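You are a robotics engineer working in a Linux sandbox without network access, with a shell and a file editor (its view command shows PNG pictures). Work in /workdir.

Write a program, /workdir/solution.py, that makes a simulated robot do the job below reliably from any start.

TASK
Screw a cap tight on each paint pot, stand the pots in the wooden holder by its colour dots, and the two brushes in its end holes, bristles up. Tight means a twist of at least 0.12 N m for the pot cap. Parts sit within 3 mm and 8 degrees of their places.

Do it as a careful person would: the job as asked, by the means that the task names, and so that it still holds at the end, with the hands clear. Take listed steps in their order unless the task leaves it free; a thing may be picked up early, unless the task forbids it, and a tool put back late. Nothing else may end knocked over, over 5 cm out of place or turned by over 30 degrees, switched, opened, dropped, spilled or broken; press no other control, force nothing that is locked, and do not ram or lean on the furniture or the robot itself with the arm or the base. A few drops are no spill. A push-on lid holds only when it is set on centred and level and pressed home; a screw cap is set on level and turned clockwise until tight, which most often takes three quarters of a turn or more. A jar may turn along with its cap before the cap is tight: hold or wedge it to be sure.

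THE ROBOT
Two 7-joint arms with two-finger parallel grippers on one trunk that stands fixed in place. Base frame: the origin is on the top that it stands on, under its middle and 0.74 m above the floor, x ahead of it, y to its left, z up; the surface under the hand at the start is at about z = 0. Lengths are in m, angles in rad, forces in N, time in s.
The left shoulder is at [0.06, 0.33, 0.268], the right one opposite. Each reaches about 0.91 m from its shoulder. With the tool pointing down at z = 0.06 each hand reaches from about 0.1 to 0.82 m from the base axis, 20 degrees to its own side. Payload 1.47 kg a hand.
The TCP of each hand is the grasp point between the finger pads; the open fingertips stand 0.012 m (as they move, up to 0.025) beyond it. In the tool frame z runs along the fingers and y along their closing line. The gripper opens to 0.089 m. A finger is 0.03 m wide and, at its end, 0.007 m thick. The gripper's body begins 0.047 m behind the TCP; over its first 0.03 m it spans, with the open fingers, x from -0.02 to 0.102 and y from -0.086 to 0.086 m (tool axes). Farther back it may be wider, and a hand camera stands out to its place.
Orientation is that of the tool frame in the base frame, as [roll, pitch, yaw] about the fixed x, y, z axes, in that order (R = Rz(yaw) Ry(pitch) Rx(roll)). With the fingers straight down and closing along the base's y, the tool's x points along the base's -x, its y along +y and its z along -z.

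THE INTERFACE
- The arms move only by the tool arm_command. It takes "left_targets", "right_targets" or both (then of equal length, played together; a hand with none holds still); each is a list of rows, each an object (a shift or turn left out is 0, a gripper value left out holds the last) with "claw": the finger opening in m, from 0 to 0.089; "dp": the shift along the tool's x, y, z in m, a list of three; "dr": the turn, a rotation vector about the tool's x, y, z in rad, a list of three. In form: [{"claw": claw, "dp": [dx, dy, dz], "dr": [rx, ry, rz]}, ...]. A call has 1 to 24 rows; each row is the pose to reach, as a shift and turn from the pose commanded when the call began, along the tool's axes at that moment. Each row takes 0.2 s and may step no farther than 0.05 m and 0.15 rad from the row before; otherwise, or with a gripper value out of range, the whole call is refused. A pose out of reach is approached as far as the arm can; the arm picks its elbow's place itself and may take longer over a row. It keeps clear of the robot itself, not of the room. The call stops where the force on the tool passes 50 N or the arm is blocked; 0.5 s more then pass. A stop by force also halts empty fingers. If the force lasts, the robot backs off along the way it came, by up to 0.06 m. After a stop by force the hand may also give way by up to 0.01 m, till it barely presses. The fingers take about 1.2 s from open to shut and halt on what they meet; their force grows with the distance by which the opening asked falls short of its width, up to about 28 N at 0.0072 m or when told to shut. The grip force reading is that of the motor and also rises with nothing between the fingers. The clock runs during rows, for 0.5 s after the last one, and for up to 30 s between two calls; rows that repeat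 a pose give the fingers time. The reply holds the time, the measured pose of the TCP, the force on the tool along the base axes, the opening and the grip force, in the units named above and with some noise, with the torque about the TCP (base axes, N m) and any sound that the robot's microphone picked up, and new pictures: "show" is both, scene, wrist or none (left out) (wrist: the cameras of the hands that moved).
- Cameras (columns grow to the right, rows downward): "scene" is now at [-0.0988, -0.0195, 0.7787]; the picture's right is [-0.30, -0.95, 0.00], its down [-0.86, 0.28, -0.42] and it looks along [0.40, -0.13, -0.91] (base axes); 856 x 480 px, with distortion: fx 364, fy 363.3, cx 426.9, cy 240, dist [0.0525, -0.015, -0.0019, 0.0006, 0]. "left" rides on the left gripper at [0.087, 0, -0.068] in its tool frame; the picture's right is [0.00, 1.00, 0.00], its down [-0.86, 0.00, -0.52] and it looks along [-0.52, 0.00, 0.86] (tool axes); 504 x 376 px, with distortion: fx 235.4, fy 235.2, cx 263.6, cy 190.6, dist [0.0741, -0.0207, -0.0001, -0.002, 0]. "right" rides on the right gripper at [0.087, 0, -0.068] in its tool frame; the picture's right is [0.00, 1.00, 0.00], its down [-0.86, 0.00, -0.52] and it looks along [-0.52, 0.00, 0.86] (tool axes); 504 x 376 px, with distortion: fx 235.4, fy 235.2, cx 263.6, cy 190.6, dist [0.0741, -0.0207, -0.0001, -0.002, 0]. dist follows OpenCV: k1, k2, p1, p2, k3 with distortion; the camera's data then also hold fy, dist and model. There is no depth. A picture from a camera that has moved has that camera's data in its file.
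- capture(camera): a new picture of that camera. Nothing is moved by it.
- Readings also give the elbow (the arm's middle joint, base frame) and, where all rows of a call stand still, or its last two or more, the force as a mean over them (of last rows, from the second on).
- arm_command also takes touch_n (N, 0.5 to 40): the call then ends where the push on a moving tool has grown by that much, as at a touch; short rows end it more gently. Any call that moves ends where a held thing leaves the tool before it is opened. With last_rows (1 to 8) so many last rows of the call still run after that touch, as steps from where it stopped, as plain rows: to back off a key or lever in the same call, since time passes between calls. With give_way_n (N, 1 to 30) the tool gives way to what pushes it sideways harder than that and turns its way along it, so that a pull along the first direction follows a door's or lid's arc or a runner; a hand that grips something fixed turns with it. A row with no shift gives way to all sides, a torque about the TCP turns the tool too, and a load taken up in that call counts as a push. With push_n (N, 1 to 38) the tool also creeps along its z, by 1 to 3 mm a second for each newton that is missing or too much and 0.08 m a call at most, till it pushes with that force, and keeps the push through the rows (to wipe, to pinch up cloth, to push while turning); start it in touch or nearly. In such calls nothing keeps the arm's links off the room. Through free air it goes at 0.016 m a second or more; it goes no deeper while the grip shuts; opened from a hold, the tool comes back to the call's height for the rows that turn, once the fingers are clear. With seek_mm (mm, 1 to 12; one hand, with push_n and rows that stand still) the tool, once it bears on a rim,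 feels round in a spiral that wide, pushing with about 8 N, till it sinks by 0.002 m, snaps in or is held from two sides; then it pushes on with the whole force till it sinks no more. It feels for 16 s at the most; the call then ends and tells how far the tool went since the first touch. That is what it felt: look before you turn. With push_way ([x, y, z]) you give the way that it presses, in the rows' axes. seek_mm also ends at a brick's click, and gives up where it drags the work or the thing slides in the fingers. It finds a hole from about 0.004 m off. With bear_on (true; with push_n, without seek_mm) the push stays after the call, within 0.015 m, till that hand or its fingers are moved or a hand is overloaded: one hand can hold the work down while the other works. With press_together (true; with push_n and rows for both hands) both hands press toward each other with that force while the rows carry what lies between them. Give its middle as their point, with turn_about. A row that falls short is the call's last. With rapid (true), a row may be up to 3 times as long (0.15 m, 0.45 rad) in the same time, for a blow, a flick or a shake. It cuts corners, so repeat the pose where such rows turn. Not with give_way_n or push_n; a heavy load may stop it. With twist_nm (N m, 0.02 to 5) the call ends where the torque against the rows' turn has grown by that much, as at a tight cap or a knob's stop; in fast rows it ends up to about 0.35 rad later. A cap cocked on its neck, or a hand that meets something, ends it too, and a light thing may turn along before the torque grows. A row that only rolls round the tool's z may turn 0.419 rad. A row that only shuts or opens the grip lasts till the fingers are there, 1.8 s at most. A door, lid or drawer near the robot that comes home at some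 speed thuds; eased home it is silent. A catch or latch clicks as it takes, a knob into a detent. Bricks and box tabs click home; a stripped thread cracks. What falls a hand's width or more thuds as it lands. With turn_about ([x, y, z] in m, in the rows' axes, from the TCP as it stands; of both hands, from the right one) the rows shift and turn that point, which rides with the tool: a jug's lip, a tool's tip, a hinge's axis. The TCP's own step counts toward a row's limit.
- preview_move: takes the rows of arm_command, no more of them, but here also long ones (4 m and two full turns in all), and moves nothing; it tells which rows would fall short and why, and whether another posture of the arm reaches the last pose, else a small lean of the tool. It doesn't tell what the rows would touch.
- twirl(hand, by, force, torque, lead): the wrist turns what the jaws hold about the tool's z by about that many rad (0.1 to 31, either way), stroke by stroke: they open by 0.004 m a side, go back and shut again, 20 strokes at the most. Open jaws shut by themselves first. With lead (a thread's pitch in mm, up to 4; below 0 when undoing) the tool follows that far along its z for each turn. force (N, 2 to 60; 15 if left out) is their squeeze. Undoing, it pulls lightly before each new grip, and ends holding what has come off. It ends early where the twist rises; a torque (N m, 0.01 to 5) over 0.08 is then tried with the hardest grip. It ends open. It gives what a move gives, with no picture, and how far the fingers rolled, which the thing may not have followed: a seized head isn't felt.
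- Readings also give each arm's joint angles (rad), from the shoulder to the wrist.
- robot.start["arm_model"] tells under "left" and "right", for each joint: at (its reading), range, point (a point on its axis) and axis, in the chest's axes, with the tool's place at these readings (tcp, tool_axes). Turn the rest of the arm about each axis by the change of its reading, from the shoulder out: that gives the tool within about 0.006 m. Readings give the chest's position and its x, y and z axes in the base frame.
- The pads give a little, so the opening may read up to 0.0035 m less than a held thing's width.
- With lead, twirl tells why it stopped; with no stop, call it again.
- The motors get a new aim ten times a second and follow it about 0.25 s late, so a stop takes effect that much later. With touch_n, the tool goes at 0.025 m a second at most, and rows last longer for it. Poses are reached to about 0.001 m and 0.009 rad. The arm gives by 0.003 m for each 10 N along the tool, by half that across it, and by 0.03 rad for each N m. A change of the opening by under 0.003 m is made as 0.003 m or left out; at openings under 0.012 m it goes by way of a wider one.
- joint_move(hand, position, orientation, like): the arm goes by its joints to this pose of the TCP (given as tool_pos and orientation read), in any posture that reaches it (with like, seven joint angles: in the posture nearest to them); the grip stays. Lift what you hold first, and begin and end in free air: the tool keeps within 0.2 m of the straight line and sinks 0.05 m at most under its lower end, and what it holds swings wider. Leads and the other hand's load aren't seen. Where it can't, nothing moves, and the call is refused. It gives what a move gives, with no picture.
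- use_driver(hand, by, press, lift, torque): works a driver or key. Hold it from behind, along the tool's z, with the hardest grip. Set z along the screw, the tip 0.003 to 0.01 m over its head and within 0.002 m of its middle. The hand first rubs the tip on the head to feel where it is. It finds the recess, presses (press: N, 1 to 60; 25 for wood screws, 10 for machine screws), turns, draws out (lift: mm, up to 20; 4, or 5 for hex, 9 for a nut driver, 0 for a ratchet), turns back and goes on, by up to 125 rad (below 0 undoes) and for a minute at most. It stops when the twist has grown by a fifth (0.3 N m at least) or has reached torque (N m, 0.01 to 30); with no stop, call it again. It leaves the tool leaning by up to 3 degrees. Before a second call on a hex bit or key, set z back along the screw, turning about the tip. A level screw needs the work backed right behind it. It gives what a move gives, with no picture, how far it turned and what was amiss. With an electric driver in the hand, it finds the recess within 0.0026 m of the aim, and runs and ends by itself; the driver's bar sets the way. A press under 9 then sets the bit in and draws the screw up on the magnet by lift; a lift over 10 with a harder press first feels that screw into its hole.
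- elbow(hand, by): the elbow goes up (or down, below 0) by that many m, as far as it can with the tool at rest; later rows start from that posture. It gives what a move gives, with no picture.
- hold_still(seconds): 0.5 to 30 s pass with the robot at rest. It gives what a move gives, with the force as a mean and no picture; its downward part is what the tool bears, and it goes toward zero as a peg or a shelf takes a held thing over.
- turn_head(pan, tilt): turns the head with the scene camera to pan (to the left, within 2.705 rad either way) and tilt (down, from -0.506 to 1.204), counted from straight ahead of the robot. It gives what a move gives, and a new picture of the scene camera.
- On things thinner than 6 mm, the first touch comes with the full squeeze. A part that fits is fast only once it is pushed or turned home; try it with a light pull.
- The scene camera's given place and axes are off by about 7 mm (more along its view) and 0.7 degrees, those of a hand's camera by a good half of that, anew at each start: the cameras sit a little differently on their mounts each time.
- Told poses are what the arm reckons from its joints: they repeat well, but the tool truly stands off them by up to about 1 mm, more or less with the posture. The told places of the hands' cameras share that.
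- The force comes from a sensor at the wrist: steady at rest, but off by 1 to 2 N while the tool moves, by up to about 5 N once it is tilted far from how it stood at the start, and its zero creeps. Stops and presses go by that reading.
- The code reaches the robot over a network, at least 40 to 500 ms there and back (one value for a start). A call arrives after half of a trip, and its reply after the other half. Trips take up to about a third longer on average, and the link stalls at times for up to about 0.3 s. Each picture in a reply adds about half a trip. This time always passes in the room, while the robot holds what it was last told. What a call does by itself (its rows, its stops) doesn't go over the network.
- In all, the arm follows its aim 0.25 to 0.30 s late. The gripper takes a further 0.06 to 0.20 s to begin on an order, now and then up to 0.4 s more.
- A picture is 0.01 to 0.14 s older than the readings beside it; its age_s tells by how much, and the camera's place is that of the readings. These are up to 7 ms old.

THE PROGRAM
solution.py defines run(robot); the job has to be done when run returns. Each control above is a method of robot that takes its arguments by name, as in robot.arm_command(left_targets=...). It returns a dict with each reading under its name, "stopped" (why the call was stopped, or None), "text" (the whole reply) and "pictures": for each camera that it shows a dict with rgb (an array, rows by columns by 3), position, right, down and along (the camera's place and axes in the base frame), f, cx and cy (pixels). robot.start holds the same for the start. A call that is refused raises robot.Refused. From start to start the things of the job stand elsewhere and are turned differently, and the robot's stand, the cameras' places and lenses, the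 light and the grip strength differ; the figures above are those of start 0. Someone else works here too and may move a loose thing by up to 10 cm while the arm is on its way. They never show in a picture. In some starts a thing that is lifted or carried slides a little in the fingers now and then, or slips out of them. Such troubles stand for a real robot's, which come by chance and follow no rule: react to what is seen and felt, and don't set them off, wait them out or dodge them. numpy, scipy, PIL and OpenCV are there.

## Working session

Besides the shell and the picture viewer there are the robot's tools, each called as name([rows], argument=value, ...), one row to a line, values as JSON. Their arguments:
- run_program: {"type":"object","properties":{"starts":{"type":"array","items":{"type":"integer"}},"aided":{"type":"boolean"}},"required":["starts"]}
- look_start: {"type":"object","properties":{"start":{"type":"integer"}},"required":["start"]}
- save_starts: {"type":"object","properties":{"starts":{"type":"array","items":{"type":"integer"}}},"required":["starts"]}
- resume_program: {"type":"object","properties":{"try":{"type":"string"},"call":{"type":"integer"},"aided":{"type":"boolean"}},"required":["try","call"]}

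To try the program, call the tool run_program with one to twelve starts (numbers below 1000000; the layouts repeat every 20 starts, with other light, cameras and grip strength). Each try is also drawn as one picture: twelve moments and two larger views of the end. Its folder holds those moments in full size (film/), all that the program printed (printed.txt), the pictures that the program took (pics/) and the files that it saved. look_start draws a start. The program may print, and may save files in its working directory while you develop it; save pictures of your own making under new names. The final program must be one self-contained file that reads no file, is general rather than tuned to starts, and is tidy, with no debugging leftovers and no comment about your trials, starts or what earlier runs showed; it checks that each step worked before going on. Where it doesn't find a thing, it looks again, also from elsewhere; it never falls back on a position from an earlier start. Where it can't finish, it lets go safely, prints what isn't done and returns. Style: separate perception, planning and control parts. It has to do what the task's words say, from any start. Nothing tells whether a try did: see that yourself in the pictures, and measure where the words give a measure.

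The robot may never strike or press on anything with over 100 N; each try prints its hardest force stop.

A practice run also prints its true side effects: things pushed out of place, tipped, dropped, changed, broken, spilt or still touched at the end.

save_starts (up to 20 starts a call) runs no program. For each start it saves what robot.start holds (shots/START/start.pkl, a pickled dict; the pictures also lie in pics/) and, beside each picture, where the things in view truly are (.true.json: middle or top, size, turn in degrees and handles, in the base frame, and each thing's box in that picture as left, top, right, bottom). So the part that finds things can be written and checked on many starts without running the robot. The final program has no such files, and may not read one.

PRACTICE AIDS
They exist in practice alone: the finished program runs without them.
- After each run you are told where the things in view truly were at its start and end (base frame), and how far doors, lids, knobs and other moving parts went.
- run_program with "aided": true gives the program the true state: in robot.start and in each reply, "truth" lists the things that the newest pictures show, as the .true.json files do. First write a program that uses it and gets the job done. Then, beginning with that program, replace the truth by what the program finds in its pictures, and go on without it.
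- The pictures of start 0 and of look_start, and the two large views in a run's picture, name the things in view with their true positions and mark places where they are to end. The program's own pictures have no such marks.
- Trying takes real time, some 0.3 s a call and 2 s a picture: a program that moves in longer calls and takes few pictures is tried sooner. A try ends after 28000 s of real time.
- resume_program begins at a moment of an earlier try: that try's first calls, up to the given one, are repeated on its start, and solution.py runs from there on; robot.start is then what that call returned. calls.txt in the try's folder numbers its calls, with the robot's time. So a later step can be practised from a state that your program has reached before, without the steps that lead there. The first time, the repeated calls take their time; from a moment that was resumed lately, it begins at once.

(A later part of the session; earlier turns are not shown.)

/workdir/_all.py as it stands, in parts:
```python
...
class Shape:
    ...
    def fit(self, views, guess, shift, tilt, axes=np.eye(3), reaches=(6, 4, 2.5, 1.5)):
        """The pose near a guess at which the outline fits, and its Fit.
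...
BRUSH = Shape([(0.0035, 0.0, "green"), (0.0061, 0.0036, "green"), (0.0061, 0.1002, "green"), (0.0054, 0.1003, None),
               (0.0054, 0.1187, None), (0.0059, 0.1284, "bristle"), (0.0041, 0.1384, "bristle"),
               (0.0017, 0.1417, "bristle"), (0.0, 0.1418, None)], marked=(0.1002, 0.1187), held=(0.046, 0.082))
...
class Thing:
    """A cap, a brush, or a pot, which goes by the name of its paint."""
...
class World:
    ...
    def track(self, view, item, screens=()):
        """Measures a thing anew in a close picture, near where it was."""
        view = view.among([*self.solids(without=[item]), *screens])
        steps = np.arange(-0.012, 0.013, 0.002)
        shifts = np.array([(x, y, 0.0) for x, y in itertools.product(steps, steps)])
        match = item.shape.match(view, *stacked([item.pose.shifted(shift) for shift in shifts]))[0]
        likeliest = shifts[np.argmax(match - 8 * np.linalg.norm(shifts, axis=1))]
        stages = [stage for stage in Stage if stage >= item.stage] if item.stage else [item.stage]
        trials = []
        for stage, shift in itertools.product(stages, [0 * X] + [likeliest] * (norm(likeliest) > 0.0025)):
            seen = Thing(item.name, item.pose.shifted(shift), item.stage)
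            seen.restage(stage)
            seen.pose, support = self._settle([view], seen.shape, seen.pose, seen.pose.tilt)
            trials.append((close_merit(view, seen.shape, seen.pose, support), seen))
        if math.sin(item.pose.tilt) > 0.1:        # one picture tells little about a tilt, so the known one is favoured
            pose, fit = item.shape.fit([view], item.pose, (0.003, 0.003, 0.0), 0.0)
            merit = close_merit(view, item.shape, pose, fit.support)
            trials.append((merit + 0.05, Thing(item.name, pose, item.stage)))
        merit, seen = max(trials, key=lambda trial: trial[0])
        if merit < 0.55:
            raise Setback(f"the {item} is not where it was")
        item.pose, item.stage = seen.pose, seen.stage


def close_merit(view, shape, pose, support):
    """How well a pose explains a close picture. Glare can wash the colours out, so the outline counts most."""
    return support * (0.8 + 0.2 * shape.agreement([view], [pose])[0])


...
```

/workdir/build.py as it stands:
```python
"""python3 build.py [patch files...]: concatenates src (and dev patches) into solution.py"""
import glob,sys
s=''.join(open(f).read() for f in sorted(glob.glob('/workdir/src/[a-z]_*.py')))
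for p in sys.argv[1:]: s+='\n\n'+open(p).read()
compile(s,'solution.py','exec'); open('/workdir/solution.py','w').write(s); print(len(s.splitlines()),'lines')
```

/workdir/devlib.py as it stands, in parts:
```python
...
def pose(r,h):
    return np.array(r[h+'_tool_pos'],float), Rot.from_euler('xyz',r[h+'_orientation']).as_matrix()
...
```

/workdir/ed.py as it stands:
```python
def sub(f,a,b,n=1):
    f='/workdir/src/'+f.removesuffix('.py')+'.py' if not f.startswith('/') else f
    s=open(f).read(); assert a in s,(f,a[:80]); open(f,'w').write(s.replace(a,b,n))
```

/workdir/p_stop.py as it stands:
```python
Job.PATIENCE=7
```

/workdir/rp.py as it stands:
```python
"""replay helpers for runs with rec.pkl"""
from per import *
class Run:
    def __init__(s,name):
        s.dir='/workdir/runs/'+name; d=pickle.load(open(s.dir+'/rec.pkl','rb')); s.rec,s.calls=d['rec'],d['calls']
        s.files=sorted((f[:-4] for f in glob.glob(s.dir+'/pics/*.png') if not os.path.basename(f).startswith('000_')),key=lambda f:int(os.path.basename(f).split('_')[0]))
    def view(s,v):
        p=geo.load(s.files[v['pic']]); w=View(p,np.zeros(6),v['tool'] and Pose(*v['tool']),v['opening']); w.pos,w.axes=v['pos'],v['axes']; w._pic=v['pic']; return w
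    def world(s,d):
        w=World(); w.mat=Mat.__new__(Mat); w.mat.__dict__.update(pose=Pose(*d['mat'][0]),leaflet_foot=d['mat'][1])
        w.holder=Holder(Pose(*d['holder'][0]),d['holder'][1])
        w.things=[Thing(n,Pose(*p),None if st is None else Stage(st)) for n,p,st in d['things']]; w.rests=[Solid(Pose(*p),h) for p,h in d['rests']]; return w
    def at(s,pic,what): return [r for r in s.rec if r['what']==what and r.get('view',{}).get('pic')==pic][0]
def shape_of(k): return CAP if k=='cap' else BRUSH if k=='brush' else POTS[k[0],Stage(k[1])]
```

```bash
cd /workdir && python3 - <<'E'
from ed import sub
sub('e_world',"""        if math.sin(item.pose.tilt) > 0.1:        # one picture tells little about a tilt, so the known one is favoured
""","""        if item.shape is not BRUSH and math.sin(item.pose.tilt) > 0.1:        # one picture tells little about a tilt
""")
sub('e_world',"""            merit = close_merit(view, item.shape, pose, fit.support)
            trials.append((merit + 0.05, Thing(item.name, pose, item.stage)))""","""            trials.append((1.15 * close_merit(view, item.shape, pose, fit.support), Thing(item.name, pose, item.stage)))""")
E
python3 build.py && python3 lint.py; (timeout 3000 python3 t_all.py $(cd runs; ls -d 022_* 025_*) > o1.txt 2>&1 &) ; ls runs | grep -E '^(018|022|025)'
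```

```text
2178 lines
undefined []
unused []
attrs? []
long []
018_start17
018_start19
018_start40
018_start7
022_start27
022_start31
022_start32
022_start43
022_start44
022_start48
022_start50
022_start55
025_start101
025_start105
025_start106
025_start113
025_start114
025_start116
025_start118
025_start122
```

```bash
cd /workdir && for i in $(seq 56); do if pgrep -f t_all.py >/dev/null; then sleep 10; else break; fi; done; cat o1.txt | cut -c1-400
```

```text
51 surveys, mean 13.0 s
```

```bash
cd /workdir && rm -rf src_bak7 && cp -r src src_bak7 && python3 build.py dbg.py p_stop.py
```

```text
2278 lines
```

run_program(starts=[310,315,307,308,309,311,312,300], aided=true)

```text
start 310: the program ran to its end; ended at 1500 s after 750 calls; force stops 0; side effects: none; picture: runs/031_start310/film.png
truly, at the start (base frame, m): paint pot middle [0.459, -0.059, 0.031], turned -90.0 degrees; paint pot middle [0.48, 0.133, 0.031], turned 63.0 degrees; paint pot middle [0.487, -0.224, 0.031], turned 98.0 degrees; paint pot middle [0.427, 0.007, 0.031], turned 57.0 degrees; paint pot middle [0.459, -0.127, 0.031], turned -103.0 degrees; paint pot middle [0.459, 0.078, 0.031], turned -74.0 degrees; chubby brush middle [0.358, 0.21, 0.025], turned -90.0 degrees; chubby brush middle [0.358, -0.26, 0.025], turned -90.0 degrees; pot cap middle [0.285, 0.142, 0.016], turned 46.0 degrees; pot cap middle [0.264, 0.077, 0.016], turned 130.0 degrees; pot cap middle [0.192, 0.052, 0.014], turned 161.0 degrees; pot cap middle [0.192, -0.056, 0.014], turned 8.0 degrees; pot cap middle [0.188, -0.168, 0.013], turned 173.0 degrees; pot cap middle [0.243, -0.201, 0.016], turned -5.0 degrees; paints leaflet middle [0.621, -0.025, 0.142], turned -90.0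 degrees; paint holder middle [0.357, -0.025, 0.021], turned -90.0 degrees
truly, at the end (base frame, m): paint pot middle [0.364, 0.08, 0.037], turned 152.0 degrees; paint pot middle [0.364, 0.037, 0.037], turned 103.0 degrees; paint pot middle [0.364, -0.003, 0.037], turned 137.0 degrees; paint pot middle [0.364, -0.046, 0.037], turned -74.0 degrees; paint pot middle [0.365, -0.088, 0.037], turned 1.0 degrees; paint pot middle [0.363, -0.13, 0.037], turned -57.0 degrees; chubby brush middle [0.365, 0.123, 0.086], turned 179.0 degrees; chubby brush middle [0.363, -0.172, 0.086], turned 30.0 degrees; pot cap middle [0.364, 0.037, 0.055], turned -79.0 degrees; pot cap middle [0.363, -0.13, 0.055], turned -18.0 degrees; pot cap middle [0.364, -0.046, 0.055], turned -27.0 degrees; pot cap middle [0.364, 0.08, 0.055], turned 138.0 degrees; pot cap middle [0.365, -0.088, 0.055], turned 128.0 degrees; pot cap middle [0.364, -0.003, 0.055], turned -101.0 degrees; blue tape gun middle [0.313, 0.677, 0.029], turned 5.0 degrees
126 setback while trying to cap the yellow pot: the right fingers shut to 0.0000 m, not on what was meant
1500 all done

start 315: the program ran to its end; ended at 1320 s after 685 calls; force stops 0; side effects: none; picture: runs/031_start315/film.png
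truly, at the start (base frame, m): paint pot middle [0.459, -0.059, 0.031], turned -90.0 degrees; paint pot middle [0.47, 0.147, 0.031], turned -141.0 degrees; paint pot middle [0.488, -0.197, 0.031], turned -164.0 degrees; paint pot middle [0.459, 0.009, 0.031], turned -80.0 degrees; paint pot middle [0.486, -0.133, 0.031], turned 122.0 degrees; paint pot middle [0.459, 0.078, 0.031], turned -74.0 degrees; chubby brush middle [0.358, 0.21, 0.025], turned -90.0 degrees; chubby brush middle [0.358, -0.26, 0.025], turned -90.0 degrees; pot cap middle [0.227, 0.179, 0.016], turned 131.0 degrees; pot cap middle [0.193, 0.097, 0.014], turned 89.0 degrees; pot cap middle [0.286, 0.046, 0.016], turned -51.0 degrees; pot cap middle [0.231, -0.044, 0.016], turned -177.0 degrees; pot cap middle [0.188, -0.105, 0.013], turned -59.0 degrees; pot cap middle [0.219, -0.234, 0.016], turned 76.0 degrees; paint holder middle [0.357, -0.025, 0.021], turned -90.0 degrees; paints leaflet middle [0.621, -0.025, 0.142], turned -90.0 degrees
truly, at the end (base frame, m): paint pot middle [0.364, 0.079, 0.037], turned -45.0 degrees; paint pot middle [0.364, 0.037, 0.037], turned -65.0 degrees; paint pot middle [0.363, -0.005, 0.037], turned -163.0 degrees; paint pot middle [0.363, -0.047, 0.037], turned -52.0 degrees; paint pot middle [0.362, -0.089, 0.037], turned 81.0 degrees; paint pot middle [0.362, -0.131, 0.037], turned -74.0 degrees; chubby brush middle [0.364, 0.122, 0.086], turned -179.0 degrees; chubby brush middle [0.362, -0.174, 0.086], turned 30.0 degrees; pot cap middle [0.364, 0.037, 0.055], turned 12.0 degrees; pot cap middle [0.362, -0.131, 0.055], turned -151.0 degrees; pot cap middle [0.363, -0.047, 0.055], turned 172.0 degrees; pot cap middle [0.364, 0.079, 0.055], turned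 17.0 degrees; pot cap middle [0.362, -0.089, 0.055], turned 84.0 degrees; pot cap middle [0.363, -0.005, 0.055], turned -43.0 degrees; blue tape gun middle [0.313, 0.677, 0.029], turned 5.0 degrees
1320 all done

start 307: the program ran to its end; ended at 1201 s after 697 calls; force stops 0; side effects: none; picture: runs/031_start307/film.png
truly, at the start (base frame, m): paint pot middle [0.409, -0.159, 0.031], turned -90.0 degrees; paint pot middle [0.381, 0.049, 0.031], turned 127.0 degrees; paint pot middle [0.409, -0.296, 0.031], turned -97.0 degrees; paint pot middle [0.409, -0.091, 0.031], turned -80.0 degrees; paint pot middle [0.409, -0.228, 0.031], turned -103.0 degrees; paint pot middle [0.409, -0.022, 0.031], turned -74.0 degrees; chubby brush middle [0.308, 0.11, 0.025], turned -90.0 degrees; chubby brush middle [0.308, -0.36, 0.025], turned -90.0 degrees; pot cap middle [0.15, 0.031, 0.016], turned -51.0 degrees; pot cap middle [0.181, -0.04, 0.016], turned -166.0 degrees; pot cap middle [0.239, -0.094, 0.016], turned 160.0 degrees; pot cap middle [0.137, -0.211, 0.012], turned 173.0 degrees; pot cap middle [0.201, -0.232, 0.016], turned 134.0 degrees; pot cap middle [0.137, -0.27, 0.012], turned 4.0 degrees; paints leaflet middle [0.571, -0.125, 0.142], turned -90.0 degrees; paint holder middle [0.307, -0.125, 0.021], turned -90.0 degrees
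truly, at the end (base frame, m): paint pot middle [0.314, -0.019, 0.037], turned -12.0 degrees; paint pot middle [0.314, -0.062, 0.037], turned -23.0 degrees; paint pot middle [0.313, -0.103, 0.037], turned 9.0 degrees; paint pot middle [0.312, -0.145, 0.037], turned -19.0 degrees; paint pot middle [0.313, -0.187, 0.037], turned -23.0 degrees; paint pot middle [0.313, -0.229, 0.037], turned -67.0 degrees; chubby brush middle [0.312, 0.024, 0.086], turned 165.0 degrees; chubby brush middle [0.313, -0.272, 0.086], turned 14.0 degrees; pot cap middle [0.314, -0.062, 0.055], turned -51.0 degrees; pot cap middle [0.312, -0.145, 0.055], turned 45.0 degrees; pot cap middle [0.313, -0.187, 0.055], turned 15.0 degrees; pot cap middle [0.314, -0.019, 0.055], turned 74.0 degrees; pot cap middle [0.313, -0.103, 0.055], turned 74.0 degrees; pot cap middle [0.313, -0.229, 0.055], turned -166.0 degrees; blue tape gun middle [0.264, 0.577, 0.029], turned 5.0 degrees
408 setback while trying to cap the red pot: the right fingers shut to 0.0000 m, not on what was meant
1201 all done

start 308: the program ran to its end; ended at 1387 s after 702 calls; force stops 0; side effects: none; picture: runs/031_start308/film.png
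truly, at the start (base frame, m): paint pot middle [0.379, -0.021, 0.031], turned 85.0 degrees; paint pot middle [0.417, 0.238, 0.031], turned 141.0 degrees; paint pot middle [0.435, -0.195, 0.031], turned -32.0 degrees; paint pot middle [0.435, 0.06, 0.031], turned 125.0 degrees; paint pot middle [0.409, -0.078, 0.031], turned -103.0 degrees; paint pot middle [0.44, 0.133, 0.031], turned 167.0 degrees; chubby brush middle [0.308, 0.26, 0.025], turned -90.0 degrees; chubby brush middle [0.308, -0.21, 0.025], turned -90.0 degrees; pot cap middle [0.182, 0.207, 0.016], turned -169.0 degrees; pot cap middle [0.142, 0.128, 0.014], turned -100.0 degrees; pot cap middle [0.239, 0.08, 0.016], turned -95.0 degrees; pot cap middle [0.238, -0.017, 0.016], turned -98.0 degrees; pot cap middle [0.221, -0.129, 0.016], turned -96.0 degrees; pot cap middle [0.149, -0.158, 0.016], turned -145.0 degrees; paints leaflet middle [0.571, 0.025, 0.142], turned -90.0 degrees; paint holder middle [0.307, 0.025, 0.021], turned -90.0 degrees
truly, at the end (base frame, m): paint pot middle [0.314, 0.131, 0.037], turned 133.0 degrees; paint pot middle [0.314, 0.088, 0.037], turned 172.0 degrees; paint pot middle [0.315, 0.046, 0.037], turned -76.0 degrees; paint pot middle [0.314, 0.005, 0.037], turned 144.0 degrees; paint pot middle [0.316, -0.037, 0.037], turned -44.0 degrees; paint pot middle [0.314, -0.079, 0.037], turned -172.0 degrees; chubby brush middle [0.314, 0.174, 0.086], turned 180.0 degrees; chubby brush middle [0.316, -0.122, 0.086], turned 45.0 degrees; pot cap middle [0.314, 0.088, 0.055], turned 26.0 degrees; pot cap middle [0.314, -0.079, 0.055], turned -91.0 degrees; pot cap middle [0.314, 0.005, 0.055], turned 58.0 degrees; pot cap middle [0.314, 0.131, 0.055], turned 116.0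 degrees; pot cap middle [0.316, -0.037, 0.055], turned 159.0 degrees; pot cap middle [0.315, 0.046, 0.055], turned 22.0 degrees; blue tape gun middle [0.264, 0.727, 0.029], turned 5.0 degrees
836 setback while trying to cap the brown pot: the cap is not where it was
1387 all done

start 309: the program ran to its end; ended at 1147 s after 722 calls; force stops 0; side effects: none; picture: runs/031_start309/film.png
truly, at the start (base frame, m): paint pot middle [0.459, -0.109, 0.031], turned -90.0 degrees; paint pot middle [0.481, 0.125, 0.031], turned -33.0 degrees; paint pot middle [0.459, -0.231, 0.031], turned 114.0 degrees; paint pot middle [0.459, -0.041, 0.031], turned -80.0 degrees; paint pot middle [0.459, -0.177, 0.031], turned -103.0 degrees; paint pot middle [0.459, 0.028, 0.031], turned -74.0 degrees; chubby brush middle [0.358, 0.16, 0.025], turned -90.0 degrees; chubby brush middle [0.358, -0.31, 0.025], turned -90.0 degrees; pot cap middle [0.24, 0.132, 0.016], turned 44.0 degrees; pot cap middle [0.287, 0.045, 0.016], turned 170.0 degrees; pot cap middle [0.216, -0.001, 0.016], turned 160.0 degrees; pot cap middle [0.257, -0.109, 0.016], turned -150.0 degrees; pot cap middle [0.265, -0.177, 0.016], turned -110.0 degrees; pot cap middle [0.221, -0.243, 0.016], turned -152.0 degrees; paint holder middle [0.357, -0.075, 0.021], turned -90.0 degrees; paints project board middle [0.462, -0.075, 0.013], turned -90.0 degrees
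truly, at the end (base frame, m): paint pot middle [0.364, 0.035, 0.037], turned -23.0 degrees; paint pot middle [0.364, -0.007, 0.037], turned -92.0 degrees; paint pot middle [0.364, -0.049, 0.037], turned -140.0 degrees; paint pot middle [0.364, -0.092, 0.037], turned -49.0 degrees; paint pot middle [0.364, -0.133, 0.037], turned -27.0 degrees; paint pot middle [0.364, -0.175, 0.037], turned -117.0 degrees; chubby brush middle [0.363, 0.078, 0.086], turned 165.0 degrees; chubby brush middle [0.364, -0.218, 0.086], turned 14.0 degrees; pot cap middle [0.364, -0.007, 0.055], turned 150.0 degrees; pot cap middle [0.364, -0.175, 0.055], turned -38.0 degrees; pot cap middle [0.364, -0.092, 0.055], turned -19.0 degrees; pot cap middle [0.364, 0.035, 0.055], turned 82.0 degrees; pot cap middle [0.364, -0.133, 0.055], turned 161.0 degrees; pot cap middle [0.364, -0.049, 0.055], turned 167.0 degrees; blue tape gun middle [0.313, 0.627, 0.029], turned 5.0 degrees
134 setback while trying to tighten the yellow pot: the yellow pot slipped out of the fingers
1147 all done

start 311: the program ran to its end; ended at 1463 s after 730 calls; force stops 0; side effects: none; picture: runs/031_start311/film.png
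truly, at the start (base frame, m): paint pot middle [0.43, -0.101, 0.031], turned 24.0 degrees; paint pot middle [0.459, 0.096, 0.031], turned -86.0 degrees; paint pot middle [0.459, -0.246, 0.031], turned -97.0 degrees; paint pot middle [0.459, -0.041, 0.031], turned -80.0 degrees; paint pot middle [0.428, -0.17, 0.031], turned 156.0 degrees; paint pot middle [0.459, 0.028, 0.031], turned -74.0 degrees; chubby brush middle [0.358, 0.16, 0.025], turned -90.0 degrees; chubby brush middle [0.358, -0.31, 0.025], turned -90.0 degrees; pot cap middle [0.203, 0.12, 0.016], turned -111.0 degrees; pot cap middle [0.217, 0.039, 0.016], turned 7.0 degrees; pot cap middle [0.192, -0.035, 0.014], turned 12.0 degrees; pot cap middle [0.201, -0.112, 0.016], turned -167.0 degrees; pot cap middle [0.191, -0.211, 0.013], turned 113.0 degrees; pot cap middle [0.19, -0.279, 0.013], turned 139.0 degrees; paint holder middle [0.357, -0.075, 0.021], turned -90.0 degrees; paints project board middle [0.462, -0.075, 0.013], turned -90.0 degrees
truly, at the end (base frame, m): paint pot middle [0.363, 0.031, 0.037], turned 103.0 degrees; paint pot middle [0.364, -0.013, 0.037], turned -56.0 degrees; paint pot middle [0.363, -0.054, 0.037], turned -7.0 degrees; paint pot middle [0.362, -0.095, 0.037], turned -47.0 degrees; paint pot middle [0.364, -0.137, 0.037], turned -53.0 degrees; paint pot middle [0.363, -0.179, 0.037], turned -43.0 degrees; chubby brush middle [0.365, 0.072, 0.086], turned 165.0 degrees; chubby brush middle [0.362, -0.223, 0.086], turned 30.0 degrees; pot cap middle [0.364, -0.013, 0.055], turned 70.0 degrees; pot cap middle [0.363, -0.179, 0.055], turned -112.0 degrees; pot cap middle [0.362, -0.095, 0.055], turned 134.0 degrees; pot cap middle [0.363, 0.031, 0.055],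 turned 122.0 degrees; pot cap middle [0.364, -0.137, 0.055], turned 117.0 degrees; pot cap middle [0.363, -0.054, 0.055], turned 82.0 degrees; blue tape gun middle [0.313, 0.627, 0.029], turned 5.0 degrees
771 setback while trying to cap the blue pot: the blue pot is not where it was
1463 all done

start 312: the program ran to its end; ended at 1224 s after 658 calls; force stops 0; side effects: none; picture: runs/031_start312/film.png
truly, at the start (base frame, m): paint pot middle [0.482, -0.172, 0.031], turned 118.0 degrees; paint pot middle [0.443, 0.068, 0.031], turned 57.0 degrees; paint pot middle [0.427, -0.312, 0.031], turned -47.0 degrees; paint pot middle [0.491, -0.1, 0.031], turned -11.0 degrees; paint pot middle [0.459, -0.227, 0.031], turned -103.0 degrees; paint pot middle [0.459, -0.022, 0.031], turned -74.0 degrees; chubby brush middle [0.358, 0.11, 0.025], turned -90.0 degrees; chubby brush middle [0.358, -0.36, 0.025], turned -90.0 degrees; pot cap middle [0.14, 0.061, 0.007], turned 69.0 degrees; pot cap middle [0.24, -0.006, 0.016], turned -170.0 degrees; pot cap middle [0.235, -0.103, 0.016], turned -72.0 degrees; pot cap middle [0.22, -0.165, 0.016], turned -124.0 degrees; pot cap middle [0.188, -0.254, 0.012], turned 110.0 degrees; pot cap middle [0.254, -0.343, 0.016], turned 3.0 degrees; paint holder middle [0.357, -0.125, 0.021], turned -90.0 degrees; paints leaflet middle [0.621, -0.125, 0.142], turned -90.0 degrees
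truly, at the end (base frame, m): paint pot middle [0.365, -0.02, 0.037], turned 62.0 degrees; paint pot middle [0.364, -0.064, 0.037], turned 73.0 degrees; paint pot middle [0.364, -0.105, 0.037], turned 42.0 degrees; paint pot middle [0.363, -0.148, 0.037], turned -86.0 degrees; paint pot middle [0.362, -0.189, 0.037], turned -44.0 degrees; paint pot middle [0.361, -0.231, 0.037], turned -76.0 degrees; chubby brush middle [0.364, 0.021, 0.086], turned 166.0 degrees; chubby brush middle [0.361, -0.274, 0.086], turned 13.0 degrees; pot cap middle [0.364, -0.064, 0.055], turned -126.0 degrees; pot cap middle [0.361, -0.231, 0.055], turned -8.0 degrees; pot cap middle [0.363, -0.148, 0.055], turned 9.0 degrees; pot cap middle [0.365, -0.02, 0.055], turned 14.0 degrees; pot cap middle [0.362, -0.189, 0.055], turned -38.0 degrees; pot cap middle [0.364, -0.105, 0.055], turned -73.0 degrees; blue tape gun middle [0.313, 0.577, 0.029], turned 5.0 degrees
1224 all done

start 300: the program ran to its end; ended at 1055 s after 645 calls; force stops 0; side effects: none; picture: runs/031_start300/film.png
truly, at the start (base frame, m): paint pot middle [0.409, -0.159, 0.031], turned -90.0 degrees; paint pot middle [0.406, 0.054, 0.031], turned 86.0 degrees; paint pot middle [0.395, -0.312, 0.031], turned 163.0 degrees; paint pot middle [0.409, -0.091, 0.031], turned -80.0 degrees; paint pot middle [0.409, -0.228, 0.031], turned -103.0 degrees; paint pot middle [0.389, -0.009, 0.031], turned -54.0 degrees; chubby brush middle [0.308, 0.11, 0.025], turned -90.0 degrees; chubby brush middle [0.308, -0.36, 0.025], turned -90.0 degrees; pot cap middle [0.1, 0.038, 0.007], turned -102.0 degrees; pot cap middle [0.214, -0.023, 0.016], turned 130.0 degrees; pot cap middle [0.156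, -0.115, 0.016], turned -64.0 degrees; pot cap middle [0.159, -0.193, 0.016], turned 94.0 degrees; pot cap middle [0.239, -0.24, 0.016], turned 5.0 degrees; pot cap middle [0.179, -0.282, 0.016], turned 6.0 degrees; paints leaflet middle [0.571, -0.125, 0.142], turned -90.0 degrees; paints project board middle [0.412, -0.125, 0.013], turned -90.0 degrees
truly, at the end (base frame, m): paint pot middle [0.313, -0.021, 0.037], turned 2.0 degrees; paint pot middle [0.313, -0.063, 0.037], turned 115.0 degrees; paint pot middle [0.311, -0.105, 0.037], turned -105.0 degrees; paint pot middle [0.311, -0.147, 0.037], turned -19.0 degrees; paint pot middle [0.31, -0.189, 0.037], turned 3.0 degrees; paint pot middle [0.311, -0.231, 0.037], turned -52.0 degrees; chubby brush middle [0.311, 0.022, 0.086], turned 166.0 degrees; chubby brush middle [0.311, -0.273, 0.086], turned 15.0 degrees; pot cap middle [0.313, -0.063, 0.055], turned 137.0 degrees; pot cap middle [0.311, -0.231, 0.055], turned -63.0 degrees; pot cap middle [0.311, -0.147, 0.055], turned -153.0 degrees; pot cap middle [0.313, -0.021, 0.055], turned 36.0 degrees; pot cap middle [0.31, -0.189, 0.055], turned -54.0 degrees; pot cap middle [0.311, -0.105, 0.055], turned -5.0 degrees; blue tape gun middle [0.264, 0.577, 0.029], turned 5.0 degrees
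1055 all done
```

```bash
cd /workdir && for s in 310 307 308 311; do echo == $s; grep -v travel runs/031_start$s/log.txt | grep -B5 -A22 'setback while' | grep -v -e withdraw -e ' brush ' | cut -c1-150 | head -26; done
```

```text
== 310
  93.5 #36    clasp: left 0.0345 tool [182.5 -56.5  36.3]
  95.2 #38    check_load: p10 grip [10.   0.  21.2] z [-28.7   0.1 -49.6] cap [194.5 -57.   54.6] t29 err [ 1.5 -0.   0.6] tilt 28
  99.7 #40    check_load: p11 grip [10.   0.  21.2] z [-28.7   0.1 -49.6] cap [264.7 -16.1  38.6] t0 err [ 0.7 -0.1  0.6] tilt 1
 102.9 #41    lower: True off [0.5 0.4 1.2]
 118.8 #49  track: p12 cap [264.5 -15.1  15.5] t0 err [ 0.5 -0.1 -0.5] tilt 0
 126.2 #52  >>> setback while trying to cap the yellow pot: the right fingers shut to 0.0000 m, not on what was meant
 126.2 #52  recover 
 138.0 #57  survey 
 167.8 #75    take_stock: holder [357.7 -25.2  33. ] 0.0
         pink pot0 [427.7   6.8  31. ] t0 err [ 0.7 -0.2 -0. ] tilt 0
         yellow pot0 [459.9 -59.3  31. ] t0 err [ 0.9 -0.3 -0. ] tilt 0
         red pot0 [ 488.3 -224.8   31. ] t0 err [ 1.3 -0.8 -0. ] tilt 0
         orange pot0 [480.8 132.9  31. ] t0 err [ 0.8 -0.1 -0. ] tilt 0
         blue pot0 [ 459.9 -127.9   31. ] t0 err [ 0.9 -0.9 -0. ] tilt 0
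         brown pot0 [459.9  77.4  31. ] t0 err [ 0.9 -0.6 -0. ] tilt 0
         cap [ 243.8 -201.1   15.5] t0 err [ 0.8 -0.1 -0.5] tilt 0
         cap [ 189.2 -168.6   12.3] t23 err [ 1.2 -0.6 -0.7] tilt 22
         cap [ 283.5 -107.5   15.5] t0 err [ 0.5 -0.5 -0.5] tilt 0
         cap [285.6 141.7  15.5] t0 err [ 0.6 -0.3 -0.5] tilt 0
         cap [192.9  52.1  13.4] t28 err [ 0.9  0.1 -0.6] tilt 29
         cap [265.1  76.8  15.5] t0 err [ 1.1 -0.2 -0.5] tilt 0
 167.8 #75  >>> cap the yellow pot
 195.4 #78  track: p22 cap [ 283.1 -107.1   15.5] t0 err [ 0.1 -0.1 -0.5] tilt 0
 202.8 #81  clasp: right 0.0341 tool [ 283.  -107.3   35.2]
== 307
 379.8 #213    clasp: left 0.0344 tool [ 139.  -260.    36.1]
 381.1 #215    check_load: p36 grip [-11.5   0.1  23. ] z [ 49.7  -0.2 -28.5] cap [ 158.3 -236.3   51.9] t20 err [-0.7 -0.3 -0.1] tilt 21
 384.8 #217    check_load: p37 grip [-11.5   0.1  23. ] z [ 49.7  -0.2 -28.5] cap [209.5  44.   39.6] t0 err [-1.5 -0.  -0.4] tilt 1
 387.3 #218    lower: True off [ 1.2 -0.9  0.6]
 401.8 #226  track: p38 cap [214.   43.4  15.5] t0 err [ 1.  -0.6 -0.5] tilt 0
 408.0 #229  >>> setback while trying to cap the red pot: the right fingers shut to 0.0000 m, not on what was meant
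 408.0 #229  recover 
 418.9 #234  survey 
 444.0 #252    take_stock: holder [ 306.8 -125.3   33. ] -0.1
         yellow pot4 [ 409.6 -158.9   32.1] t0 err [-0.4 -0.9 -0.1] tilt 0 capz 18
         pink pot0 [409. -91.  31.] t0 err [-0.  0. -0.] tilt 0
         red pot0 [ 408.7 -296.8   31. ] t0 err [-0.3 -0.8 -0. ] tilt 0
         blue pot0 [ 408.9 -228.3   31. ] t0 err [-0.1 -0.3 -0. ] tilt 0
         orange pot4 [374.9  51.6  32.1] t0 err [-1.1 -0.4 -0.1] tilt 0 capz 18
         brown pot0 [409.  -22.7  31. ] t0 err [-0.  -0.7 -0. ] tilt 0
         cap [ 200.4 -232.2   15.5] t0 err [-0.6 -0.2 -0.5] tilt 0
         cap [238.7 -94.2  15.5] t0 err [-0.3 -0.2 -0.5] tilt 0
         cap [237.7  -3.4  15.5] t0 err [-0.3 -0.4 -0.5] tilt 0
         cap [180.5 -40.2  15.5] t0 err [-0.5 -0.2 -0.5] tilt 0
 444.0 #252  >>> cap the red pot
 475.7 #257  track: p48 cap [ 200.6 -232.6   15.5] t0 err [-0.4 -0.6 -0.5] tilt 0
 481.7 #260  clasp: left 0.0340 tool [ 200.2 -234.4   38.3]
 482.9 #262  check_load: p49 grip [ 8.3 -0.4 22.1] z [-14.8  -0.  -55.3] cap [ 203.4 -222.4   55.5] t0 err [-0.6 -1.4 -0.5] tilt 0
 485.7 #264  check_load: p50 grip [ 8.3 -0.4 22.1] z [-14.8  -0.  -55.3] cap [ 408.8 -298.4   81.8] t0 err [-0.2 -1.4 -0.2] tilt 0
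== 308
 812.0 #409  tighten: 0/1 5/3 17/17 21/19 53/53
 821.2 #414  check_load: p61 grip [-0.3 -0.3 33.2] z [  0.5  -0.3 -57.3] blue pot4 [413.5 -84.2  56.2] t0 err [ 0.5 -1.2 -1. ] tilt 1 capz 17
 825.0 #415  lower: True off [-0.6  0.  -0.1]
 828.1 #417  >>> cap the brown pot
 828.1 #417  set_aside 
 835.9 #420  >>> setback while trying to cap the brown pot: the cap is not where it was
 835.9 #420  recover 
 844.2 #423  survey 
 874.0 #441    take_stock: holder [306.6  25.1  33. ] 0.2
         orange pot4 [417.1 236.4  32.1] t0 err [-0.9 -0.6 -0.1] tilt 0 capz 18
         yellow pot4 [384.2 -25.9  32.1] t0 err [ 0.2 -0.9 -0.1] tilt 0 capz 18
         red pot4 [ 434.  -194.5   32.2] t0 err [ 0.   0.5 -0. ] tilt 0 capz 18
         pink pot4 [432.   61.2  32.1] t0 err [-1.   0.2 -0.1] tilt 0 capz 18
         brown pot0 [439.6 133.4  30.9] t0 err [-0.4  0.4 -0.1] tilt 0
         blue pot4 [412.  -83.7  32.1] t0 err [ 0.  -0.7 -0.1] tilt 0 capz 18
         cap [ 96.3 207.3   6.5] t0 err [-0.7  0.3 -0.5] tilt 0
 874.0 #441  >>> cap the brown pot
 874.0 #441  set_aside 
 903.3 #444    track: p72 cap [ 96.9 206.5   6.5] t0 err [-0.1 -0.5 -0.5] tilt 0
 911.7 #447    clasp: right 0.0340 tool [ 98.3 205.3  30.8]
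 913.3 #449    check_load: p73 grip [10.2 -0.  21.6] z [-28.7   0.5 -49.6] cap [116.9 194.1  46.7] t0 err [ 0.9 -0.9  0.7] tilt 0
 920.4 #453    check_load: p74 grip [10.2 -0.  21.6] z [-28.7   0.5 -49.6] cap [214.  -56.3  39.7] t0 err [ 1.  -1.3  0.7] tilt 0
 923.5 #454    lower: True off [-0.8 -0.6  0.7]
 938.1 #462  track: p75 cap [211.  -54.8  15.5] t0 err [-1.   1.2 -0.5] tilt 0
== 311
 763.5 #372  clasp: right 0.0343 tool [263.3 -36.1  35.9]
 765.0 #374  check_load: p59 grip [-0.3  0.4 20.2] z [  0.2  -0.  -57.3] cap [262.7 -36.4  55.6] t0 err [-0.3  0.6 -0.4] tilt 0
 768.2 #376  check_load: p60 grip [-0.3  0.4 20.2] z [  0.2  -0.  -57.3] cap [ 426.7 -169.8   80.6] t0 err [-0.3  1.2 -0.4] tilt 0
 768.2 #376  track: p60 blue pot0 [ 427.7 -169.2   30.9] t0 err [-0.3  0.8 -0.1] tilt 0
 770.6 #378  check_load: p61 grip [-0.3  0.4 20.2] z [  0.2  -0.  -57.3] cap [ 425.8 -167.9   63.3] t0 err [-0.2  1.1  0.3] tilt 1
 770.6 #378  >>> setback while trying to cap the blue pot: the blue pot is not where it was
 770.6 #378  recover 
 770.6 #378    unload 
 774.0 #380      check_load: p62 grip [-0.3  0.4 20.2] z [  0.2  -0.  -57.3] cap [262.6 -36.2  39.3] t0 err [-0.4  0.8  0.3] tilt 0
 777.2 #381      lower: True off [0.7 0.9 0.1]
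 787.0 #386  survey 
 817.3 #404    take_stock: holder [357.3 -74.8  33. ] -0.0
         red pot4 [ 455.8 -242.9   32.2] t0 err [-0.2  0.1 -0. ] tilt 0 capz 18
         pink pot4 [457.6 -36.4  32.2] t0 err [ 0.6 -0.4 -0. ] tilt 0 capz 18
         yellow pot4 [ 426.3 -100.8   32.2] t0 err [-0.7  1.2 -0. ] tilt 0 capz 18
         orange pot4 [459.3  94.   32.2] t0 err [ 0.3 -0.  -0. ] tilt 0 capz 18
         blue pot0 [ 428.  -169.3   31. ] t0 err [-0.   0.7 -0. ] tilt 0
         brown pot0 [459.5  27.6  31. ] t0 err [ 0.5 -0.4 -0. ] tilt 0
         cap [263.3 -36.   15.5] t0 err [ 0.3 -0.  -0.5] tilt 0
         cap [217.3  39.2  15.5] t0 err [ 0.3  0.2 -0.5] tilt 0
 817.3 #404  >>> cap the blue pot
 844.2 #407  track: p72 cap [262.3 -35.4  15.5] t0 err [-0.7  0.6 -0.5] tilt 0
 852.0 #410  clasp: right 0.0340 tool [262.1 -35.4  35.5]
 853.5 #412  check_load: p73 grip [-0.6  0.4 19.7] z [  0.1   0.1 -57.3] cap [262.6 -34.6  55.6] t0 err [-0.4  0.4 -0.4] tilt 0
```

```bash
cd /workdir && grep -v travel runs/031_start309/log.txt | grep -B12 -A45 'setback while' | grep -v -e withdraw -e ' brush ' -e '    cap \[' | cut -c1-170; for s in 310 315 307 308 309 311 312 300; do echo == $s; grep -E 'SLID|UNSEEN|SOUND|lower: False|feel_in|stop ' runs/031_start$s/log.txt | grep -v -i 'touch' | cut -c1-120 | head -8; grep 'tighten:' runs/031_start$s/log.txt | awk '{printf "%s(%d) ", $NF, NF-3}'; echo; done
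```

```text
  75.8 #39  check_load: p12 grip [-0.1  0.8 19.7] z [ -0.2  -0.  -57.3] cap [ 459.2 -108.3   62.7] t0 err [ 0.2  0.7 -0.3] tilt 0
  75.8 #39  track: p12 yellow pot0 [ 459.6 -108.8   31. ] t0 err [ 0.6  0.2 -0. ] tilt 0
  77.9 #40  lower: True off [0.6 0.2 0.3]
  80.3 #42  >>> tighten the yellow pot
  80.3 #42  run_down 
  82.4 #45    track: p13 yellow pot1 [ 459.5 -108.5   34.1] t0 err [ 0.5  0.5 -0. ] tilt 0 capz 22
  86.7 #48    clasp: right 0.0340 tool [ 458.8 -108.6   68. ]
 101.3 #57    track: p14 yellow pot2 [ 460.  -108.8   33.5] t0 err [ 1.   0.2 -0. ] tilt 0 capz 21
 105.6 #60    clasp: right 0.0344 tool [ 460.3 -109.1   67.6]
 121.7 #69    track: p15 yellow pot3 [ 460.8 -107.6   32.8] t0 err [ 0.8  0.4 -0. ] tilt 0 capz 19
 126.0 #72    clasp: right 0.0344 tool [ 460.5 -107.9   66.1]
 134.2 #76  stop arm_command stopped in row 3 (right hand): the held thing left the tool; the commanded pose is now the measured one
 134.2 #76  >>> setback while trying to tighten the yellow pot: the yellow pot slipped out of the fingers
 134.2 #76  recover 
 134.2 #76    unload 
 143.1 #80  survey 
 166.3 #98    take_stock: holder [356.8 -75.1  33. ] 0.2
         pink pot0 [458.6 -40.9  31. ] t0 err [-0.4  0.1 -0. ] tilt 0
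         orange pot0 [480.9 125.3  30.9] t0 err [-0.1  0.3 -0.1] tilt 0
         yellow pot4 [ 418.  -104.6   26.2] t89 err [-0.8  0.2  0.2] tilt 88 capz 18
         red pot0 [ 459.4 -231.    31. ] t0 err [ 0.4 -0.  -0. ] tilt 0
         blue pot0 [ 459.4 -177.5   31. ] t0 err [ 0.4 -0.5 -0. ] tilt 0
         brown pot0 [458.5  27.3  31. ] t0 err [-0.5 -0.7 -0. ] tilt 0
 166.3 #98  >>> tighten the yellow pot
 166.3 #98  set_aside 
 192.5 #102    track: p25 yellow pot4 [ 417.9 -104.3   26.2] t89 err [-0.9  0.6  0.2] tilt 88 capz 18
 195.1 #105    track: p26 yellow pot4 [ 418.2 -104.2   26.2] t89 err [-0.6  0.7  0.2] tilt 88 capz 18
 197.6 #108    track: p27 yellow pot4 [ 417.7 -104.2   26.2] t89 err [-1.1  0.7  0.2] tilt 88 capz 18
 200.3 #111    track: p28 yellow pot4 [ 417.7 -104.    26.2] t89 err [-1.1  0.9  0.2] tilt 88 capz 18
 206.6 #114    clasp: right 0.0344 tool [405.  -96.4  49.1]
 207.8 #116    check_load: p29 grip [-5.3  0.6 26.4] z [ 53.3   0.2 -20.9] yellow pot4 [ 418.1 -103.8   65.7] t88 err [-0.7  1.1  0.7] tilt 88 capz 18
 213.9 #120    check_load: p30 grip [-5.3  0.6 26.4] z [ 53.3   0.2 -20.9] yellow pot4 [231.6  65.8  56.7] t0 err [ 0.6 -0.2  1.5] tilt 1 capz 19
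 216.8 #121    lower: True off [-0.1 -0.4 -0.2]
 219.3 #123  run_down 
 226.1 #128    track: p31 yellow pot4 [231.6  65.5  32.2] t0 err [ 0.6  0.5 -0. ] tilt 0 capz 18
 230.5 #131    clasp: right 0.0340 tool [231.2  65.5  64.5]
 238.6 #136  check_load: p32 grip [-0.6  0.6 32. ] z [  0.1   0.  -57.3] yellow pot4 [231.7  66.2  72.5] t1 err [0.7 0.2 0.3] tilt 0 capz 18
 244.7 #140  check_load: p33 grip [-0.6  0.6 32. ] z [  0.1   0.  -57.3] yellow pot4 [271.1 -48.9 182.6] t0 err [0.1 0.1 0.4] tilt 0 capz 18
 250.4 #143  clasp: left 0.0315 tool [271.1 -36.6 170.6]
 254.3 #146  tighten: -3/-3 16/17 21/25 37/39
 261.9 #151  check_load: p34 grip [-0.6  0.6 32. ] z [  0.1   0.  -57.3] yellow pot4 [233.3  66.9  55.5] t0 err [ 0.3 -0.1  0.3] tilt 0 capz 18
 264.3 #152  lower: True off [-0.8 -0.2  0. ]
 266.6 #154  >>> cap the orange pot
 274.3 #159  track: p35 cap [240.5 132.2  15.5] t0 err [ 0.5  0.2 -0.5] tilt 0
 280.0 #162  clasp: right 0.0340 tool [240.8 132.   34.8]
 281.3 #164  SLID [-2.   0.6  0.2] 0 deg
 281.3 #164  check_load: p36 grip [-2.   0.6 19.5] z [  0.    0.  -57.3] cap [240.3 131.5  55.4] t0 err [ 0.3 -0.5 -0.6] tilt 0
 283.8 #166  check_load: p37 grip [-2.   0.6 19.5] z [  0.    0.  -57.3] cap [482.2 126.7  81.7] t0 err [ 0.2 -0.3 -0.3] tilt 0
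 283.8 #166  track: p37 orange pot0 [482.  125.   30.9] t0 err [ 1.  -0.  -0.1] tilt 0
== 310
 620.7 #302  SLID [ 0.9 -0.4  9.9] 1 deg
 894.6 #436    SLID [-2.5 -0.3  0.6] 0 deg
1408.7 #706  lower: False off [ 0.3  0.  14.1]
54/51(4) 28/29(5) 34/28(11) 41/39(4) 38/37(4) 43/44(5) 
== 315
 387.4 #189  lower: False off [ 0.5 -0.4  6.4]
1076.7 #553  SLID [-2.1 -0.5  1. ] 1 deg
52/56(6) 50/49(4) 54/57(10) 33/32(5) 45/45(7) 41/43(7) 
== 307
 236.9 #130  lower: False off [-0.1  0.6  4. ]
 239.7 #133  lower: False off [0.  0.2 4.3]
37/36(4) 34/26(4) 48/45(4) 33/35(4) 41/41(4) 40/38(5) 
== 308
1335.9 #677  lower: False off [ 0.1  0.  15.5]
41/35(5) 44/42(5) 56/58(8) 49/53(6) 53/53(5) 50/51(8) 
== 309
 134.2 #76  stop arm_command stopped in row 3 (right hand): the held thing left the tool; the commanded pose is now the 
 281.3 #164  SLID [-2.   0.6  0.2] 0 deg
 287.9 #170  lower: False off [0.8 0.1 5.9]
 290.6 #173  lower: False off [ 0.4 -0.1  5.4]
 372.6 #226  SLID [ 2.6 -0.2  0.4] 0 deg
 423.3 #256  SLID [ 1.3  0.  -3. ] 0 deg
 427.7 #260  lower: False off [ 0.7 -0.2  7.5]
 430.3 #263  lower: False off [ 0.1 -0.5  7.4]
37/39(4) 46/45(4) 36/34(4) 41/42(6) 33/34(4) 38/35(9) 
== 311
1412.6 #705  lower: False off [ 0.  -0.9 17. ]
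50/48(5) 34/37(4) 58/52(4) 49/52(6) 54/51(9) 49/49(5) 
== 312
  93.9 #40  SLID [-2.   0.1  1.8] 0 deg
 385.7 #199  lower: False off [-0.1  0.8  5.4]
 989.3 #525  SLID [-1.9 -0.5  0.4] 1 deg
 999.1 #531  lower: False off [ 0.9  0.  15.7]
1128.5 #609  SLID [-2.1 -0.6  0.3] 1 deg
44/39(6) 41/40(5) 52/37(4) 27/29(6) 47/41(4) 54/60(8) 
== 300
 594.4 #348  lower: False off [ 0.7 -0.8  6.6]
 935.8 #573  SLID [-2.  -1.1  1. ] 1 deg
 944.4 #579  lower: False off [ 1.1 -0.1 15.5]
 947.7 #582  lower: False off [ 0.2  0.  14.7]
46/47(4) 53/49(4) 49/49(4) 53/54(4) 54/62(4) 47/48(6) 
```

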